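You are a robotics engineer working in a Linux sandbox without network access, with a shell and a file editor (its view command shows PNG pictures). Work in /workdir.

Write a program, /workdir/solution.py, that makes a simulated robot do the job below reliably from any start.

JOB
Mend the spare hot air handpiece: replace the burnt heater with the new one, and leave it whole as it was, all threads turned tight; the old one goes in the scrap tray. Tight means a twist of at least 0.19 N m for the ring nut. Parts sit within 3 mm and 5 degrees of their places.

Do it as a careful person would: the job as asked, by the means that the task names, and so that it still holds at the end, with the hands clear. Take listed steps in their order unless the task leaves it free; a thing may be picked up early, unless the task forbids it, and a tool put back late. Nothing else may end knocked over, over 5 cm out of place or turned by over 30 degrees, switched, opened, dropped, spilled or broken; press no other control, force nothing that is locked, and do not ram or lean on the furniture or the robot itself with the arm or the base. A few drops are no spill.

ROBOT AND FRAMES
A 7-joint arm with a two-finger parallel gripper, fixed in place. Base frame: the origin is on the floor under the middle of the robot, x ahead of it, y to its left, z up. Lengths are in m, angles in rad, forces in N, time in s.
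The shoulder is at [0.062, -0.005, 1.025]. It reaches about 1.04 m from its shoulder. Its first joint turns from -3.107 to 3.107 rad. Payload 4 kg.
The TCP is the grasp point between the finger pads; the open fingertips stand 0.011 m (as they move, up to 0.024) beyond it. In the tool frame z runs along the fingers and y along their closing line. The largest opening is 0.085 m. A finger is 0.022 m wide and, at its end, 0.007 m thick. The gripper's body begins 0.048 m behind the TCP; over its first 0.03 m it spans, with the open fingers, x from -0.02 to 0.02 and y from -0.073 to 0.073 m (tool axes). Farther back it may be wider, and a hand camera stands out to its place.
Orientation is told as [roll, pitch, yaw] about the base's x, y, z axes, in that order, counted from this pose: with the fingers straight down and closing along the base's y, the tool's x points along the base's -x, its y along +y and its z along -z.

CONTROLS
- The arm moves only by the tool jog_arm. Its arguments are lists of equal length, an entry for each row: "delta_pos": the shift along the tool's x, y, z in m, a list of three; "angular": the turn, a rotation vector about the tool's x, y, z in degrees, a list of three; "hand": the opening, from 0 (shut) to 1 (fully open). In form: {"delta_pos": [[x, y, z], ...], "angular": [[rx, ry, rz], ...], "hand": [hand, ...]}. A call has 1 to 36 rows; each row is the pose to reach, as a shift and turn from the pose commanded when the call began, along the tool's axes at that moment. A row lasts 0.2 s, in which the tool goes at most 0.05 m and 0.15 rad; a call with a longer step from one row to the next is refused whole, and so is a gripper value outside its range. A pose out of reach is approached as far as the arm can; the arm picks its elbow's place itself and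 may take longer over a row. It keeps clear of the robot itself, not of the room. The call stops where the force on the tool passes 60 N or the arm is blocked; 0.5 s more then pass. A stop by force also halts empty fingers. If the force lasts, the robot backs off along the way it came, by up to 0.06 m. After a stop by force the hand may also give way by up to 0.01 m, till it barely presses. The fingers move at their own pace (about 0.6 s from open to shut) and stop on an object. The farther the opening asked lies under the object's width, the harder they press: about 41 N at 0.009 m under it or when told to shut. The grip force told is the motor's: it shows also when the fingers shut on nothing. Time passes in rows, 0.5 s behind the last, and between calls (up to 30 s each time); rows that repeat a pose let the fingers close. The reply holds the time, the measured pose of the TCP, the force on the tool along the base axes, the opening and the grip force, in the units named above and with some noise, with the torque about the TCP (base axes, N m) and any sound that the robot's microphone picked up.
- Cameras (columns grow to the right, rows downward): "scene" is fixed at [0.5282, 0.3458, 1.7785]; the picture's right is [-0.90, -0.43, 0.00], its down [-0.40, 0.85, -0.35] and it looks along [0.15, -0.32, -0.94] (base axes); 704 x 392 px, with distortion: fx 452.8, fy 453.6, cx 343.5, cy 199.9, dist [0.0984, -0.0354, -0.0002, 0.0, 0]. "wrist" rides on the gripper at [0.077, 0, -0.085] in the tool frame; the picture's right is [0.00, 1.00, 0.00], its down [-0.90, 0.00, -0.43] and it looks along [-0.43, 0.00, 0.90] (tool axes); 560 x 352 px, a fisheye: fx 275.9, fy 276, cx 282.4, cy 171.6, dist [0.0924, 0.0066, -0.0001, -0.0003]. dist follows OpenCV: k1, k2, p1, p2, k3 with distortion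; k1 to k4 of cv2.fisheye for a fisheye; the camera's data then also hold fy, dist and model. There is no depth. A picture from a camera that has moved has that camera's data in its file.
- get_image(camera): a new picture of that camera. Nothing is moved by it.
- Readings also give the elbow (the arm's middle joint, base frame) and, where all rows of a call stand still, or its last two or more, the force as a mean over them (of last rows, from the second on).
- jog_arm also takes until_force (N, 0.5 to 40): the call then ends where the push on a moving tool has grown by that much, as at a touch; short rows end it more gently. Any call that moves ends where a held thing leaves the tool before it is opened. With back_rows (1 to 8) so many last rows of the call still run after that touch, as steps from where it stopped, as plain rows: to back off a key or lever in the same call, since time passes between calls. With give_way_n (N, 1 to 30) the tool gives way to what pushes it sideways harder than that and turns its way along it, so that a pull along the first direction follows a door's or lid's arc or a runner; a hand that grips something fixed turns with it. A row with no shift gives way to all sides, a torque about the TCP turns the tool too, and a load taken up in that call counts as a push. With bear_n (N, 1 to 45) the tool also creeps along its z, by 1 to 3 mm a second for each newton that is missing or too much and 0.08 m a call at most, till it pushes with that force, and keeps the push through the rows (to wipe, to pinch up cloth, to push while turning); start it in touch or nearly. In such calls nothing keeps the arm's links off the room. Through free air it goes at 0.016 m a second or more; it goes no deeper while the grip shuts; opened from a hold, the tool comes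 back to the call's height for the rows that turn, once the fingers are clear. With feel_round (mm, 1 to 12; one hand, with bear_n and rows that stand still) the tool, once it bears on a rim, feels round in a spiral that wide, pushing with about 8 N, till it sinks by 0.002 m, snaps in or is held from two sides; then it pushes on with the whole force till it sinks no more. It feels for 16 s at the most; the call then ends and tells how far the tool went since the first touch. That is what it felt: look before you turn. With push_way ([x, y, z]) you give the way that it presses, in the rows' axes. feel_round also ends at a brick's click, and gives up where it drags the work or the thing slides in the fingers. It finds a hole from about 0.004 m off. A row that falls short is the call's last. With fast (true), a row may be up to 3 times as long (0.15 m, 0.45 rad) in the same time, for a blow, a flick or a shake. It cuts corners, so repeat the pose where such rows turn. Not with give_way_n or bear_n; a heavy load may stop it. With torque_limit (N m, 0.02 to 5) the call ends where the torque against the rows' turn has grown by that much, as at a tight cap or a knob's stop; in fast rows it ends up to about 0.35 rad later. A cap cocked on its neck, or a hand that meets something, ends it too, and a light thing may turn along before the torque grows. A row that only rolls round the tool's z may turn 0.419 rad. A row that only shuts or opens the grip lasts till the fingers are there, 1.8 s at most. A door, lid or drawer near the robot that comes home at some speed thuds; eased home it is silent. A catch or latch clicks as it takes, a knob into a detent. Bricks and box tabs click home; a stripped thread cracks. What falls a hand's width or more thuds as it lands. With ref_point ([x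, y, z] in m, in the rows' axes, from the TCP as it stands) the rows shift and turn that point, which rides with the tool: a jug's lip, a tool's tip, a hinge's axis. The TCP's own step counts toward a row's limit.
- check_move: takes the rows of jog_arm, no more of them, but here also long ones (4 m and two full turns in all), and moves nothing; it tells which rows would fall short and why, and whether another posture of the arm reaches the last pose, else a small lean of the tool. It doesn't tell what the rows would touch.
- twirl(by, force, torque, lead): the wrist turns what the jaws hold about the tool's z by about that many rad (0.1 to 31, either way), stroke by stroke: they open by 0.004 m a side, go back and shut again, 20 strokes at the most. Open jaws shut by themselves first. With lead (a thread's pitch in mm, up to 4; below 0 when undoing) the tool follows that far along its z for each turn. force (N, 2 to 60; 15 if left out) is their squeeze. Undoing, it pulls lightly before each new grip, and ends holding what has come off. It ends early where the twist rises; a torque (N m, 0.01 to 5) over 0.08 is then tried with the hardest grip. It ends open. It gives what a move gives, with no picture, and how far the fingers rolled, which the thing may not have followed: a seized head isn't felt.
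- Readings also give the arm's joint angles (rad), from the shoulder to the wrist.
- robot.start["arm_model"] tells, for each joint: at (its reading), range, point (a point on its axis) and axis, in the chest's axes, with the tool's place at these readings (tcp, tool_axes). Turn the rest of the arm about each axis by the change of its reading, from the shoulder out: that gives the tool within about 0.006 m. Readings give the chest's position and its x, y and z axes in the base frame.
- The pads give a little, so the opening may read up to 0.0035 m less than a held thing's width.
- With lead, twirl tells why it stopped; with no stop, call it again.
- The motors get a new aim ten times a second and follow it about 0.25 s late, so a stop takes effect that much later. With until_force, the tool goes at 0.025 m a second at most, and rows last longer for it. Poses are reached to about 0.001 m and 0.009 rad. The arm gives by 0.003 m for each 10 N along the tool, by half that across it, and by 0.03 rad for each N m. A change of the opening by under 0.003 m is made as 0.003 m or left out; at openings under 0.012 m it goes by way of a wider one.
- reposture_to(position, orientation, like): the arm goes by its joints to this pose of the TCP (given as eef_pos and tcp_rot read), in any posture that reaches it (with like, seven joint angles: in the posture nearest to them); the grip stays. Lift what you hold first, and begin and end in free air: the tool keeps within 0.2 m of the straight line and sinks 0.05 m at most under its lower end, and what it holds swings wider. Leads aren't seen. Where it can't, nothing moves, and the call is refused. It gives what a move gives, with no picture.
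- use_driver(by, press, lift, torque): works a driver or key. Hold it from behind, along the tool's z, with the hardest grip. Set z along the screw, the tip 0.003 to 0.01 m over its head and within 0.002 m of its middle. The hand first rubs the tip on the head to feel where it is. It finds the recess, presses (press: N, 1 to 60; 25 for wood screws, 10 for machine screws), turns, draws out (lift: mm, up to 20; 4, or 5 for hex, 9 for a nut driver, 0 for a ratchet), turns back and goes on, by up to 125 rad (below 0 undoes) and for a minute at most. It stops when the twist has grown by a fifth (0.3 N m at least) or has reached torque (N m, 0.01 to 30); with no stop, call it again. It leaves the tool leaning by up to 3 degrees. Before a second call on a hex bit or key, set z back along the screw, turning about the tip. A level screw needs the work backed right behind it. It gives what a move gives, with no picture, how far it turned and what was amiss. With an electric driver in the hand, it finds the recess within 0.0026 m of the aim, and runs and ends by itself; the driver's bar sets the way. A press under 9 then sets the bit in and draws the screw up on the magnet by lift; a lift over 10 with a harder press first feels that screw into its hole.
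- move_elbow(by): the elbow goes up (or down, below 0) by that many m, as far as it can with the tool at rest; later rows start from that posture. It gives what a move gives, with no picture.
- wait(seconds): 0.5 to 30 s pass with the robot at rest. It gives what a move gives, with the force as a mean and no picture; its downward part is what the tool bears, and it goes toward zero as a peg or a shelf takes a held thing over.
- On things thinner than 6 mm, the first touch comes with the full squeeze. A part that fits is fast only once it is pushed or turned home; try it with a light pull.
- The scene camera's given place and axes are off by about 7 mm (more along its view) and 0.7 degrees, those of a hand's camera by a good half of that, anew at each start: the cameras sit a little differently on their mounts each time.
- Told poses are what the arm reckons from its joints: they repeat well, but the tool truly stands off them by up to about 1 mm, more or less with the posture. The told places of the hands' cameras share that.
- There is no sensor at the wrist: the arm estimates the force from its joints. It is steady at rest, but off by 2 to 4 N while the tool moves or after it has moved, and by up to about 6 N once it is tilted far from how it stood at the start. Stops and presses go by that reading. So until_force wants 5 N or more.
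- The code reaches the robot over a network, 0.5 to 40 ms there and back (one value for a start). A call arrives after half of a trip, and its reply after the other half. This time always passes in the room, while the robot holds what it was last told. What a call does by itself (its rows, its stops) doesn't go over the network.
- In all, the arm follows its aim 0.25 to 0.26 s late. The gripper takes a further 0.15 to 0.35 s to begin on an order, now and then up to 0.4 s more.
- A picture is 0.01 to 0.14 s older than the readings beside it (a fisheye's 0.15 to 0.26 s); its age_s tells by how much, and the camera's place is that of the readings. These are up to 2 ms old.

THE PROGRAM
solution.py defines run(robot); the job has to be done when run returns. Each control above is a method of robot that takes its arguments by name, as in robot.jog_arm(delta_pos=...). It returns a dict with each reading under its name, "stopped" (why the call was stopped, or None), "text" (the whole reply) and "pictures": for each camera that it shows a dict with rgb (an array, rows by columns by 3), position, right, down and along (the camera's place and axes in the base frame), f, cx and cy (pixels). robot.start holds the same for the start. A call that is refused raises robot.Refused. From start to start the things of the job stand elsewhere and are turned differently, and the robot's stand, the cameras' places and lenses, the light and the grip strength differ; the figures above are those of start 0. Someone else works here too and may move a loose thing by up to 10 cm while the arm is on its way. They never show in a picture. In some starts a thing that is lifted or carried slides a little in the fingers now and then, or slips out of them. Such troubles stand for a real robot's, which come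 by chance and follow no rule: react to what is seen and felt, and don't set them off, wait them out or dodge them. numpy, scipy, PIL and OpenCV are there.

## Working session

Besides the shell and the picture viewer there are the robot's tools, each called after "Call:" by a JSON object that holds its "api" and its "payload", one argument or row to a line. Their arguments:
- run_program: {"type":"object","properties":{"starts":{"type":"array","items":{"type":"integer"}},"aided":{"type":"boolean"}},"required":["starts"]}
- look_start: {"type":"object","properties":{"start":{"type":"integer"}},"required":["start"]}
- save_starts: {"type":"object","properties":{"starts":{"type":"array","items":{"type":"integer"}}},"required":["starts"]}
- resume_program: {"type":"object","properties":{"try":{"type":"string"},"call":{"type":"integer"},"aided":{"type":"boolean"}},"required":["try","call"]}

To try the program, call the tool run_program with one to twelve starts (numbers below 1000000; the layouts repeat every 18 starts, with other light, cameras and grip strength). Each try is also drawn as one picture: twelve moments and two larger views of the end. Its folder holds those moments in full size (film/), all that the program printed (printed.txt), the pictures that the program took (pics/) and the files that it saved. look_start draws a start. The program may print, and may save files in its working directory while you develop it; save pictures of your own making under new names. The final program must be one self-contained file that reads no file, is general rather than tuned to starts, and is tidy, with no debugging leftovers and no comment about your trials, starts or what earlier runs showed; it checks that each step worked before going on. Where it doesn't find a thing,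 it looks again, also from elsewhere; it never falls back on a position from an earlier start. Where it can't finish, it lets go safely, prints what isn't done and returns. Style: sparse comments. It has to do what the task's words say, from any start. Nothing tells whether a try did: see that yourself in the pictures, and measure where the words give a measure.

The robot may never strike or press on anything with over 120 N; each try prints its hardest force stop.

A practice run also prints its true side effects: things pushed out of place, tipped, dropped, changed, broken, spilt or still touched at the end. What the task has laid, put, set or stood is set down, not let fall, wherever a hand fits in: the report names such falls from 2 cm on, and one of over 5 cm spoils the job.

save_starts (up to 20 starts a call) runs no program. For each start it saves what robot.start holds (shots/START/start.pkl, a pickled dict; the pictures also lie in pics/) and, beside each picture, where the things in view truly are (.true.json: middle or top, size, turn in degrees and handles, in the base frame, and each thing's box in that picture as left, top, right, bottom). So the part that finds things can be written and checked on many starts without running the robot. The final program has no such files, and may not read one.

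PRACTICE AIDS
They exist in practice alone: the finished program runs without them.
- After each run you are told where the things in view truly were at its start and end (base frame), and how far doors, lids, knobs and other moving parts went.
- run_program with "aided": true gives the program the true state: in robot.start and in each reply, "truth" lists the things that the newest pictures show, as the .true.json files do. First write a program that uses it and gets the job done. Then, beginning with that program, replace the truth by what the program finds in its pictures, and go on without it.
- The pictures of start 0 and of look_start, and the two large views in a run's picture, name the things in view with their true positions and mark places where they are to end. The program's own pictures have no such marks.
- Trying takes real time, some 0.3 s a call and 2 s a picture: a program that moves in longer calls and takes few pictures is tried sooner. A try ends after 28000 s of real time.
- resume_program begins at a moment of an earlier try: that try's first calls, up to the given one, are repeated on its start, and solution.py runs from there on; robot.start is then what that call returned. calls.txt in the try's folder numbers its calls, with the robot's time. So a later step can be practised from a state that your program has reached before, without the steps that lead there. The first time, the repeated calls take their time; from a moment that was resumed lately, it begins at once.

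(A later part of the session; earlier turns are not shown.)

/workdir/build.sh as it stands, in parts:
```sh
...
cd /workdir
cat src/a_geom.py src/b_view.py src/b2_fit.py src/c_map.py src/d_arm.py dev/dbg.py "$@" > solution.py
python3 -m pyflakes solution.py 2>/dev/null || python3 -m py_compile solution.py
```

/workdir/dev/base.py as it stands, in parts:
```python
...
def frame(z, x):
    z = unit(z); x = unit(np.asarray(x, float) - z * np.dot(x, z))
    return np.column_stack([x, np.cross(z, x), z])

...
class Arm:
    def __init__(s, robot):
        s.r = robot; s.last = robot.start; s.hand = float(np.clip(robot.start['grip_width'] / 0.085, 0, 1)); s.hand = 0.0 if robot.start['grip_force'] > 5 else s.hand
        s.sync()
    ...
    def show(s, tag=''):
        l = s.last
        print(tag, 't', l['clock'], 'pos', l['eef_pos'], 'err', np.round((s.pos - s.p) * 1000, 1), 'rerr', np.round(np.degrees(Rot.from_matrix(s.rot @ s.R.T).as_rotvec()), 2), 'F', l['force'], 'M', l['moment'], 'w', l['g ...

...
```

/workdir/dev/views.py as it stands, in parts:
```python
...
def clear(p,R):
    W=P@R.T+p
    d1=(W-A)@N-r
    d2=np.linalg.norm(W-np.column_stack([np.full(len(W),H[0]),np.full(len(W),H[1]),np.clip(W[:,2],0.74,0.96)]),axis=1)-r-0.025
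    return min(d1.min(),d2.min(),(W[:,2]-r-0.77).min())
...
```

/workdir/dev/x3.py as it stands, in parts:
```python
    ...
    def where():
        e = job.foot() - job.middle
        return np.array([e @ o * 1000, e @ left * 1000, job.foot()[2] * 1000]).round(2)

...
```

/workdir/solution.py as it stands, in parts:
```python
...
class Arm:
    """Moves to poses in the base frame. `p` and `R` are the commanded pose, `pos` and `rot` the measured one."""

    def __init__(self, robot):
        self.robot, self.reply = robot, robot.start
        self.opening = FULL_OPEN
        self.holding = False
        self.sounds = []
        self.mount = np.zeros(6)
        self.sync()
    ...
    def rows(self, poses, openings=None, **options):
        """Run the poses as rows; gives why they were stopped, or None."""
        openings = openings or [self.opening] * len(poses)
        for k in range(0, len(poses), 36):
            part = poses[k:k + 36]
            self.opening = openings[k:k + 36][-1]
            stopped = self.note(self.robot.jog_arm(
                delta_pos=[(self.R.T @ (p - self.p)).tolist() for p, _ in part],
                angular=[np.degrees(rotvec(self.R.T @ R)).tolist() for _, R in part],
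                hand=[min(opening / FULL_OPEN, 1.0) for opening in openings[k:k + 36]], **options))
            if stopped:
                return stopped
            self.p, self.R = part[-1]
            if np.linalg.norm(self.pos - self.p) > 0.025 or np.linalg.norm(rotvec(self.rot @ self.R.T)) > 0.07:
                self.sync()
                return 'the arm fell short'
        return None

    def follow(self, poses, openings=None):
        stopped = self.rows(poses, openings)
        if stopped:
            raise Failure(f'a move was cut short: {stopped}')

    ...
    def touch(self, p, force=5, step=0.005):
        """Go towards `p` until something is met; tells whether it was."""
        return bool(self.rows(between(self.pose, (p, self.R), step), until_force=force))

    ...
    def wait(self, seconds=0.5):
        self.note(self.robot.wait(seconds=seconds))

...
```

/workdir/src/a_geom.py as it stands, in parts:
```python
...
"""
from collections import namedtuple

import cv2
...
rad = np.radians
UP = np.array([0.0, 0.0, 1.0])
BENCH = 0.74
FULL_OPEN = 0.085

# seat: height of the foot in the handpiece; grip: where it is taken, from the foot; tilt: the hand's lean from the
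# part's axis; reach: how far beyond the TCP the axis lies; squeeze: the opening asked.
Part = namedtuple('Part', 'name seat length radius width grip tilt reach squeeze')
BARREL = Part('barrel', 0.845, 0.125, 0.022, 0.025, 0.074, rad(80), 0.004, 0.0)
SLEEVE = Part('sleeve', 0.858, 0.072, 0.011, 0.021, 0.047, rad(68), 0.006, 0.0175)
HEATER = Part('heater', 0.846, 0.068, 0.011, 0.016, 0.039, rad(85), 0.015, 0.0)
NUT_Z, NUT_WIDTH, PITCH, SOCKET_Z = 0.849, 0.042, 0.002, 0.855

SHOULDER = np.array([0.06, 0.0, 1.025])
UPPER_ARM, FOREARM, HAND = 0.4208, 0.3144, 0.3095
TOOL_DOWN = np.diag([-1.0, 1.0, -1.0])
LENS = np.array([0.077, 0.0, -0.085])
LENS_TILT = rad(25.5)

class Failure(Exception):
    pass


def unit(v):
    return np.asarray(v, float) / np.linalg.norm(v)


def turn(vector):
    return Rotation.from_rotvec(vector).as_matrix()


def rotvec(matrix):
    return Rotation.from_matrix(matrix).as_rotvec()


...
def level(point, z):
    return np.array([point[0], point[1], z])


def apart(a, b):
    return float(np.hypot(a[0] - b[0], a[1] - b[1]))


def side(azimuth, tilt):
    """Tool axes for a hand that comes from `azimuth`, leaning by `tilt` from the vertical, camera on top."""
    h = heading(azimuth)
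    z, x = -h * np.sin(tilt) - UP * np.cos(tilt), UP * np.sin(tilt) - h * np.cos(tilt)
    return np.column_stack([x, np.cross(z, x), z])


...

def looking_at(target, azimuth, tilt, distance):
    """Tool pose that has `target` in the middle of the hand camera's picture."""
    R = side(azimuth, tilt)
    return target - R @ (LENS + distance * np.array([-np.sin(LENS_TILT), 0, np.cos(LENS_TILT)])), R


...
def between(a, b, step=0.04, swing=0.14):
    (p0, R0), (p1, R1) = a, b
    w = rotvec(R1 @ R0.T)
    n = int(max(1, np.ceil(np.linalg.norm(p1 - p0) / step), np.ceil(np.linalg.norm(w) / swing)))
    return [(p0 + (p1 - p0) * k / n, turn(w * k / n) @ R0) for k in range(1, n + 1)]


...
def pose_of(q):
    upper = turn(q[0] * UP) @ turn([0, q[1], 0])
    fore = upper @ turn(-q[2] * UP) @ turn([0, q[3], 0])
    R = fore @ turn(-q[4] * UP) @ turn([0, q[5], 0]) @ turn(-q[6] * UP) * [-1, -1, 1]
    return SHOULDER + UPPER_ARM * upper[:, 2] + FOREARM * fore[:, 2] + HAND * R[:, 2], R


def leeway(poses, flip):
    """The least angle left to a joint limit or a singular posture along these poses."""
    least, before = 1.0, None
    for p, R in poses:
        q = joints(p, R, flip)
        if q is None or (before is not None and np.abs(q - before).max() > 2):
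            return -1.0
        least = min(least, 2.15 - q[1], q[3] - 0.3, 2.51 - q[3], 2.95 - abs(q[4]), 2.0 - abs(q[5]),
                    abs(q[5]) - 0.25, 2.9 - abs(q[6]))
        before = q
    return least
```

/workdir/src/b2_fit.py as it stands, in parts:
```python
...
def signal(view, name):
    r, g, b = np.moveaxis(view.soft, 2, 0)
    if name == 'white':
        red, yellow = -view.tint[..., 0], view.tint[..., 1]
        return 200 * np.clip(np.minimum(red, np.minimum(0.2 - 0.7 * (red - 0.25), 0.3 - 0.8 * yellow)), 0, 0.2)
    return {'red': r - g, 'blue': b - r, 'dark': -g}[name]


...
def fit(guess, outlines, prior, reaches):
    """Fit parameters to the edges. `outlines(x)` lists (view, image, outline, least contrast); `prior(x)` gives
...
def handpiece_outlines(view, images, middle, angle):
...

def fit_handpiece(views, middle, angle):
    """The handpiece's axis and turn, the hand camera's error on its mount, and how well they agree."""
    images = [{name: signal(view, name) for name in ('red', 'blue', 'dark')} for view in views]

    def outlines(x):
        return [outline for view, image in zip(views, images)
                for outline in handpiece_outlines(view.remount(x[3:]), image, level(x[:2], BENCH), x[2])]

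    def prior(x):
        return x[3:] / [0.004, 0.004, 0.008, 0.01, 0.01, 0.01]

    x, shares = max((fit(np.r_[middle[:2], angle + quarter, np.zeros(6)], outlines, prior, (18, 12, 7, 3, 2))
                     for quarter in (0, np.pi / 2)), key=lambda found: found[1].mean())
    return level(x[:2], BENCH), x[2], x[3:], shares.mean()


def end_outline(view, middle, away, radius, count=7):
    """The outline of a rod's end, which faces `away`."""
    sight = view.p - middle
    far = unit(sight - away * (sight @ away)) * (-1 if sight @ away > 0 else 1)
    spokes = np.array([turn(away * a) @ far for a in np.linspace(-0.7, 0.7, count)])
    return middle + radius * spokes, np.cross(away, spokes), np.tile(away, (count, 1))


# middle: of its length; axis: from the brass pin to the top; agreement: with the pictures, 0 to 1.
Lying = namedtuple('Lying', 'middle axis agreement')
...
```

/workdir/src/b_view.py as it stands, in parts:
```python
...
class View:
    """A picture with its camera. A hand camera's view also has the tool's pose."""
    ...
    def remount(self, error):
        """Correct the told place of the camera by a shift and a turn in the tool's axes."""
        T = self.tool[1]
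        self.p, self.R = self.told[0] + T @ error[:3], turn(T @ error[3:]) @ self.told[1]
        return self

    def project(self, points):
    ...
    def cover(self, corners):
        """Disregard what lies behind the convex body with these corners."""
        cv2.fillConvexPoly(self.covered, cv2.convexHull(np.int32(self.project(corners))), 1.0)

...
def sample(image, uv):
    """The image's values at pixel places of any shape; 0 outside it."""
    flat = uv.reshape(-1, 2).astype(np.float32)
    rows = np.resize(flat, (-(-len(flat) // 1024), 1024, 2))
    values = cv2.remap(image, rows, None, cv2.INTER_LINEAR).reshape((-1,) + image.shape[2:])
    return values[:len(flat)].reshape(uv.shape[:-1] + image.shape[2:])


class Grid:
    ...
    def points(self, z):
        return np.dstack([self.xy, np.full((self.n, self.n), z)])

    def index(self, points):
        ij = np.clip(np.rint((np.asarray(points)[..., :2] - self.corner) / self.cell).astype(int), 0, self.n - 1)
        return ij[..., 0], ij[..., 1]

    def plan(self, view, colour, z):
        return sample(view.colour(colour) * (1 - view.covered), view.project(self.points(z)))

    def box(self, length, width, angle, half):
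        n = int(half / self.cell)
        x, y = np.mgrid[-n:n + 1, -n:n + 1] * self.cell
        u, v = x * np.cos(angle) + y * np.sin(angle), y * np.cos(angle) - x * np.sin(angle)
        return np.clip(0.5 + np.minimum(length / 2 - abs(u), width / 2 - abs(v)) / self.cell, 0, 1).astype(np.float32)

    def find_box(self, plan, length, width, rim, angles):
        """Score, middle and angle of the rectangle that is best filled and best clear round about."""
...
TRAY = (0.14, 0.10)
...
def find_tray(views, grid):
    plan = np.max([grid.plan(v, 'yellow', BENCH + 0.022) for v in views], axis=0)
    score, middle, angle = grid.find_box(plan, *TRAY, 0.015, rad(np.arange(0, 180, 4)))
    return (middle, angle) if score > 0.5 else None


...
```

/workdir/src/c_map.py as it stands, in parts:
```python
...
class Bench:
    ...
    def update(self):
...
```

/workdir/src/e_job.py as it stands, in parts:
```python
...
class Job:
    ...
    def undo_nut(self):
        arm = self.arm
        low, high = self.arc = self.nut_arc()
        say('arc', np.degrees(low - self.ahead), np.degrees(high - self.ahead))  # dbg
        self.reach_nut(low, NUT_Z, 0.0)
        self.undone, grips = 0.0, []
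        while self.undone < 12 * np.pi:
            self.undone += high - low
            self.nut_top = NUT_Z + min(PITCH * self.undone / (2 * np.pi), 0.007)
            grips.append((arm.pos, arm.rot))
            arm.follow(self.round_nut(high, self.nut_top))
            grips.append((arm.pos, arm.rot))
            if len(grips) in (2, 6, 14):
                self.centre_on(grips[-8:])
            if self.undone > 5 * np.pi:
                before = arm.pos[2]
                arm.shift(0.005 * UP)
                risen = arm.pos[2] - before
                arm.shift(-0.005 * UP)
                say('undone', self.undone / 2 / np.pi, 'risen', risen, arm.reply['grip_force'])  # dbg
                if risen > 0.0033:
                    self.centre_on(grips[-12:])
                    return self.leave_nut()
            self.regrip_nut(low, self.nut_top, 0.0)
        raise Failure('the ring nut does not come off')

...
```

```bash
cd /workdir && mkdir -p dev/v1 && cp src/*.py dev/v1/ && python3 - <<'EOF'
s=open('src/a_geom.py').read()
s=s.replace('from collections import namedtuple\n','import re\nfrom collections import namedtuple\n')
a=s.index('# seat: height'); b=s.index('NUT_Z, NUT_WIDTH')
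s=s[:a]+'''# seat: height of the foot in the handpiece; grip: where it is taken, from the foot; tilt: the hand's lean from the
# part's axis; reach: how far beyond the TCP the axis lies; squeeze: the opening asked; rims: the heights at which
# the foot can catch on its way home, each with its play.
Part = namedtuple('Part', 'name seat length radius width grip tilt reach squeeze rims')
BARREL = Part('barrel', 0.845, 0.125, 0.022, 0.025, 0.074, rad(80), 0.004, 0.0,
              ((0.930, 0.0011), (0.921, 0.0005), (0.858, 0.0007)))
SLEEVE = Part('sleeve', 0.858, 0.072, 0.011, 0.021, 0.047, rad(68), 0.006, 0.0175, ((0.914, 0.0008), (0.868, 0.0006)))
HEATER = Part('heater', 0.846, 0.068, 0.011, 0.016, 0.039, rad(85), 0.015, 0.0, ((0.855, 0.0007),))
'''+s[b:]
s=s.replace('''class Failure(Exception):
    pass
''','''class Failure(Exception):
    pass


class Slipped(Failure):
    pass
''')
s=s.replace('''def looking_at(target, azimuth, tilt, distance):
    """Tool pose that has `target` in the middle of the hand camera's picture."""
    R = side(azimuth, tilt)
    return target - R @ (LENS + distance * np.array([-np.sin(LENS_TILT), 0, np.cos(LENS_TILT)])), R''','''def looking_at(target, azimuth, tilt, distance, over=0.0):
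    """Tool pose that has `target` in the hand camera's picture, by the angle `over` above its middle."""
    R = side(azimuth, tilt)
    return target - R @ (LENS + distance * np.array([np.sin(over - LENS_TILT), 0, np.cos(over - LENS_TILT)])), R''')
s=s.replace('''def leeway(poses, flip):''','''def by_joints(a, b):
    poses = [pose_of(q) for q in np.linspace(a, b, 2 + int(np.linalg.norm(b - a) / 0.11))]
    return [pose for leg in zip(poses, poses[1:]) for pose in between(*leg, step=0.047)]


def leeway(poses, flip):''')
open('src/a_geom.py','w').write(s)

s=open('src/b_view.py').read()
s=s.replace('''    def box(self''','''    def seen(self, view, z):
        return sample(1 - view.covered, view.project(self.points(z)))

    def box(self''')
s=s.replace('''    plan = np.max([grid.plan(v, 'yellow', BENCH + 0.022) for v in views], axis=0)
    score, middle, angle = grid.find_box(plan, *TRAY, 0.015, rad(np.arange(0, 180, 4)))
    return (middle, angle) if score > 0.5 else None''','''    plan = np.max([grid.plan(v, 'yellow', BENCH + 0.022) for v in views], axis=0)
    plan += 0.3 * (1 - np.max([grid.seen(v, BENCH + 0.022) for v in views], axis=0))
    score, middle, angle = grid.find_box(plan, *TRAY, 0.015, rad(np.arange(0, 180, 4)))
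    return (middle, angle) if score > 0.5 else None''')
open('src/b_view.py','w').write(s)

s=open('src/b2_fit.py').read()
a=s.index('def fit_handpiece'); b=s.index('def end_outline')
s=s[:a]+'''def fit_handpiece(views, middle, angles, doubt):
    """The handpiece's axis and turn, the hand camera's error on its mount, and how well they agree."""
    images = [{name: signal(view, name) for name in ('red', 'blue', 'dark')} for view in views]

    def outlines(x):
        return [outline for view, image in zip(views, images)
                for outline in handpiece_outlines(view.remount(x[3:]), image, level(x[:2], BENCH), x[2])]

    def prior(x):
        return np.r_[(x[:2] - middle[:2]) / doubt, x[3:] / [0.004, 0.004, 0.008, 0.01, 0.01, 0.01]]

    x, shares = max((fit(np.r_[middle[:2], angle, np.zeros(6)], outlines, prior, (18, 12, 7, 3, 2))
                     for angle in angles), key=lambda found: found[1].mean())
    return level(x[:2], BENCH), x[2], x[3:], shares.mean()


'''+s[b:]
open('src/b2_fit.py','w').write(s)
EOF
cat > src/d_arm.py <<'EOF'


# ---------------------------------------------------------------- the arm

class Arm:
    """Moves to poses in the base frame. `p` and `R` are the commanded pose, `pos` and `rot` the measured one."""

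    def __init__(self, robot):
        self.robot, self.reply = robot, robot.start
        self.opening = FULL_OPEN
        self.hold = None
        self.heater_fast = True
        self.mount = np.zeros(6)
        self.dice = np.random.default_rng(0)
        self.sync()

    pos = property(lambda self: np.array(self.reply['eef_pos'], float))
    rot = property(lambda self: Rotation.from_euler('xyz', self.reply['tcp_rot']).as_matrix() @ TOOL_DOWN)
    width = property(lambda self: self.reply['grip_width'])
    flip = property(lambda self: 1 if self.reply['joint angles'][5] > 0 else -1)
    pose = property(lambda self: (self.p, self.R))
    foot = property(lambda self: self.pos + self.rot @ self.hold.foot)

    def sync(self):
        self.p, self.R = self.pos, self.rot

    def note(self, reply):
        """Take in a reply. The heater snaps as its socket takes it, and pops as it comes loose."""
        self.reply = reply
        for sound in re.findall('snap|pop', ' '.join(re.findall('heard.*', reply['text']))):
            self.heater_fast = sound == 'snap'
        LOG(self)  # dbg
        if reply['stopped']:
            self.sync()
        return reply['stopped']

    def check_hold(self):
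        if self.hold and (self.reply['grip_force'] < 3 or self.width < self.hold.width - 0.0022):
            part, self.hold = self.hold.part, None
            raise Slipped(f'the {part.name} slipped out of the fingers')

    def rows(self, poses, openings=None, **options):
        """Run the poses as rows; gives why they were stopped, or None."""
        openings = openings or [self.opening] * len(poses)
        for k in range(0, len(poses), 36):
            part = poses[k:k + 36]
            self.opening = openings[k:k + 36][-1]
            stopped = self.note(self.robot.jog_arm(
                delta_pos=[(self.R.T @ (p - self.p)).tolist() for p, _ in part],
                angular=[np.degrees(rotvec(self.R.T @ R)).tolist() for _, R in part],
                hand=[min(opening / FULL_OPEN, 1.0) for opening in openings[k:k + 36]], **options))
            if not stopped:
                self.p, self.R = part[-1]
                if np.linalg.norm(self.pos - self.p) > 0.025 or np.linalg.norm(rotvec(self.rot @ self.R.T)) > 0.07:
                    self.sync()
                    stopped = 'the arm fell short'
            self.check_hold()
            if stopped:
                return stopped
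        return None

    def follow(self, poses, openings=None):
        stopped = self.rows(poses, openings)
        if stopped:
            raise Failure(f'a move was cut short: {stopped}')

    def move(self, p, R=None, step=0.04):
        self.follow(between(self.pose, (p, self.R if R is None else R), step))

    def shift(self, by, step=0.04):
        self.move(self.p + by, step=step)

    def touch(self, p, force=5, step=0.005):
        """Go towards `p` until something is met; tells whether it was."""
        return bool(self.rows(between(self.pose, (p, self.R), step), until_force=force))

    def flip_wrist(self, q):
        """Go by the joints to the angles `q`, on the other side of the stretched wrist; tells whether it could."""
        p, R = pose_of(q)
        angles = Rotation.from_matrix(R @ TOOL_DOWN).as_euler('xyz')
        try:
            self.note(self.robot.reposture_to(position=p.tolist(), orientation=angles.tolist(), like=q.tolist()))
        except self.robot.Refused as refusal:
            say('flip refused', self.reply['joint angles'], q, str(refusal)[:300])  # dbg
            return False
        self.sync()
        self.check_hold()
        return self.flip * q[5] > 0 and np.linalg.norm(self.pos - p) < 0.01

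    def settle(self, p, R, point=np.zeros(3), within=0.0003):
        """Bring `point`, given in the tool's axes, to `p`. The joints go in steps of about a millimetre at the
        tool, so slight turns about the vertical are tried until one of them lands near enough."""
        errors, M = [], R
        for k in range(8):
            aim = p - sum(errors) / (len(errors) + 1)
            self.move(aim - M @ point, M, 0.02)
            reached = self.pos + self.rot @ point
            if apart(reached, p) < within * (1 + k / 8) and abs(reached[2] - p[2]) < 0.001:
                break
            errors.append(reached - aim)
            M = turn(self.dice.uniform(-0.005, 0.005) * UP) @ R

    def lower(self, z, force=5):
        """Lower the held part's foot to the height `z`. If it comes to rest before, gives where."""
        while self.touch(self.p + (z - self.foot[2]) * UP, force):
            foot = self.foot
            self.shift(-0.002 * UP)
            if foot[2] - self.foot[2] < 0.0012:
                self.shift(0.002 * UP)
                return foot
            if self.foot[2] < z + 0.001:
                break
        return None

    def fingers(self, *openings):
        if openings != (self.opening,):
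            self.follow([self.pose] * len(openings), list(openings))

    def look(self, camera='wrist'):
        self.note(self.robot.wait(seconds=0.5))
        reply = self.robot.get_image(camera=camera)
        picture = reply['pictures'][camera]
        SAVE(self, reply, picture)  # dbg
        if camera == 'scene':
            return View(picture)
        view = View(picture, (self.pos, self.rot), self.width).remount(self.mount)
        if self.hold:
            view.cover(self.hold.points() @ self.rot.T + self.pos)
        return view
EOF
cat > dev/dbg.py <<'EOF'


import pickle, inspect
np.set_printoptions(precision=4, suppress=True, linewidth=200)
TRUTH = {}
LAST = {}
NPIC = [0]
ARM = [None]
def out(*a):
    with open('log.txt', 'a') as f: print(*a, file=f)
def LOG(arm):
    ARM[0] = arm
    r = arm.reply
    for x in r['text'].split('\n'):
        k = x.split(':')[0]
        if k not in ('clock', 'eef_pos', 'tcp_rot', 'force', 'moment', 'grip_width', 'grip_force', 'joint angles', 'elbow', 'chest position', 'chest axes', 'mean force') and not x.startswith('joints allow') and 'as much as was asked' not in x and 'by the amount asked' not in x and x.strip():
            out('   !!', r['clock'], x[:200], r['eef_pos'], r['grip_width'])
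def SAVE(arm, reply, picture):
    TRUTH.clear(); TRUTH.update({t['name']: t for t in reply.get('truth') or []})
    NPIC[0] += 1
    name = inspect.stack()[2].function
    h = arm.hold
    pickle.dump({'pic': picture, 'pos': arm.pos, 'rot': arm.rot, 'truth': dict(TRUTH), 'mount': arm.mount, 'width': arm.width, 'clock': arm.reply['clock'], 'hold': h and (h.part.name, h.foot, h.axis)}, open(f'{NPIC[0]:02d}_{name}.pkl', 'wb'))
    mine = {'barrel': ('steel barrel', 'heat guard', 'ring nut', 'air nozzle'), 'sleeve': ('mica sleeve', 'air guide'), 'heater': ('new heater', 'burnt heater')}
    for n, t in TRUTH.items():
        if 'centre' not in t: continue
        c = np.array(t['centre'])
        if h and n in mine[h.part.name] and np.linalg.norm(c - arm.pos) < 0.09 and (n != 'new heater' or 'burnt heater' not in TRUTH or np.linalg.norm(c - arm.pos) < np.linalg.norm(TRUTH['burnt heater']['centre'] - arm.pos)):
            if n in ('steel barrel', 'mica sleeve', 'new heater', 'burnt heater'):
                e = arm.rot.T @ (c - arm.pos) - h.foot - h.axis * {'barrel': 0.051, 'sleeve': 0.0315, 'heater': 0.034}[h.part.name]
                e = np.array([e @ h.axis, e[1], e @ np.cross(h.axis, [0, 1, 0])]) * 1000
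                dt = t['tilt'] - np.degrees(np.arccos(np.clip((arm.rot @ h.axis)[2], -1, 1)))
                say('SLID' if np.abs(e).max() > 1.8 or abs(dt) > 1.2 else 'held', name, n, e.round(1), 'tilt', round(dt, 1), arm.width)
            LAST.pop(n, None)
            continue
        if n in LAST and np.linalg.norm(c - LAST[n][0]) > 0.007 and not any(n in v for k, v in mine.items() if k == LAST.get('held')):
            say('MOVED', n, LAST[n], c, t['tilt'])
        LAST[n] = (c, NPIC[0])
    LAST['held'] = h and h.part.name
def say(*a):
    out(f'[{ARM[0].reply["clock"] if ARM[0] else 0:6.1f}|{NPIC[0]:02d}]', *[round(float(x), 4) if isinstance(x, (float, np.floating)) else x for x in a])
def truth(*names):
    return '; '.join(f"{n} {t['centre']} {t['tilt']}" for n, t in TRUTH.items() if 'centre' in t and any(k in n for k in names) and n not in ('leaflet', 'heater stand', 'blue tape gun'))
EOF
```

```text
(no output)
```

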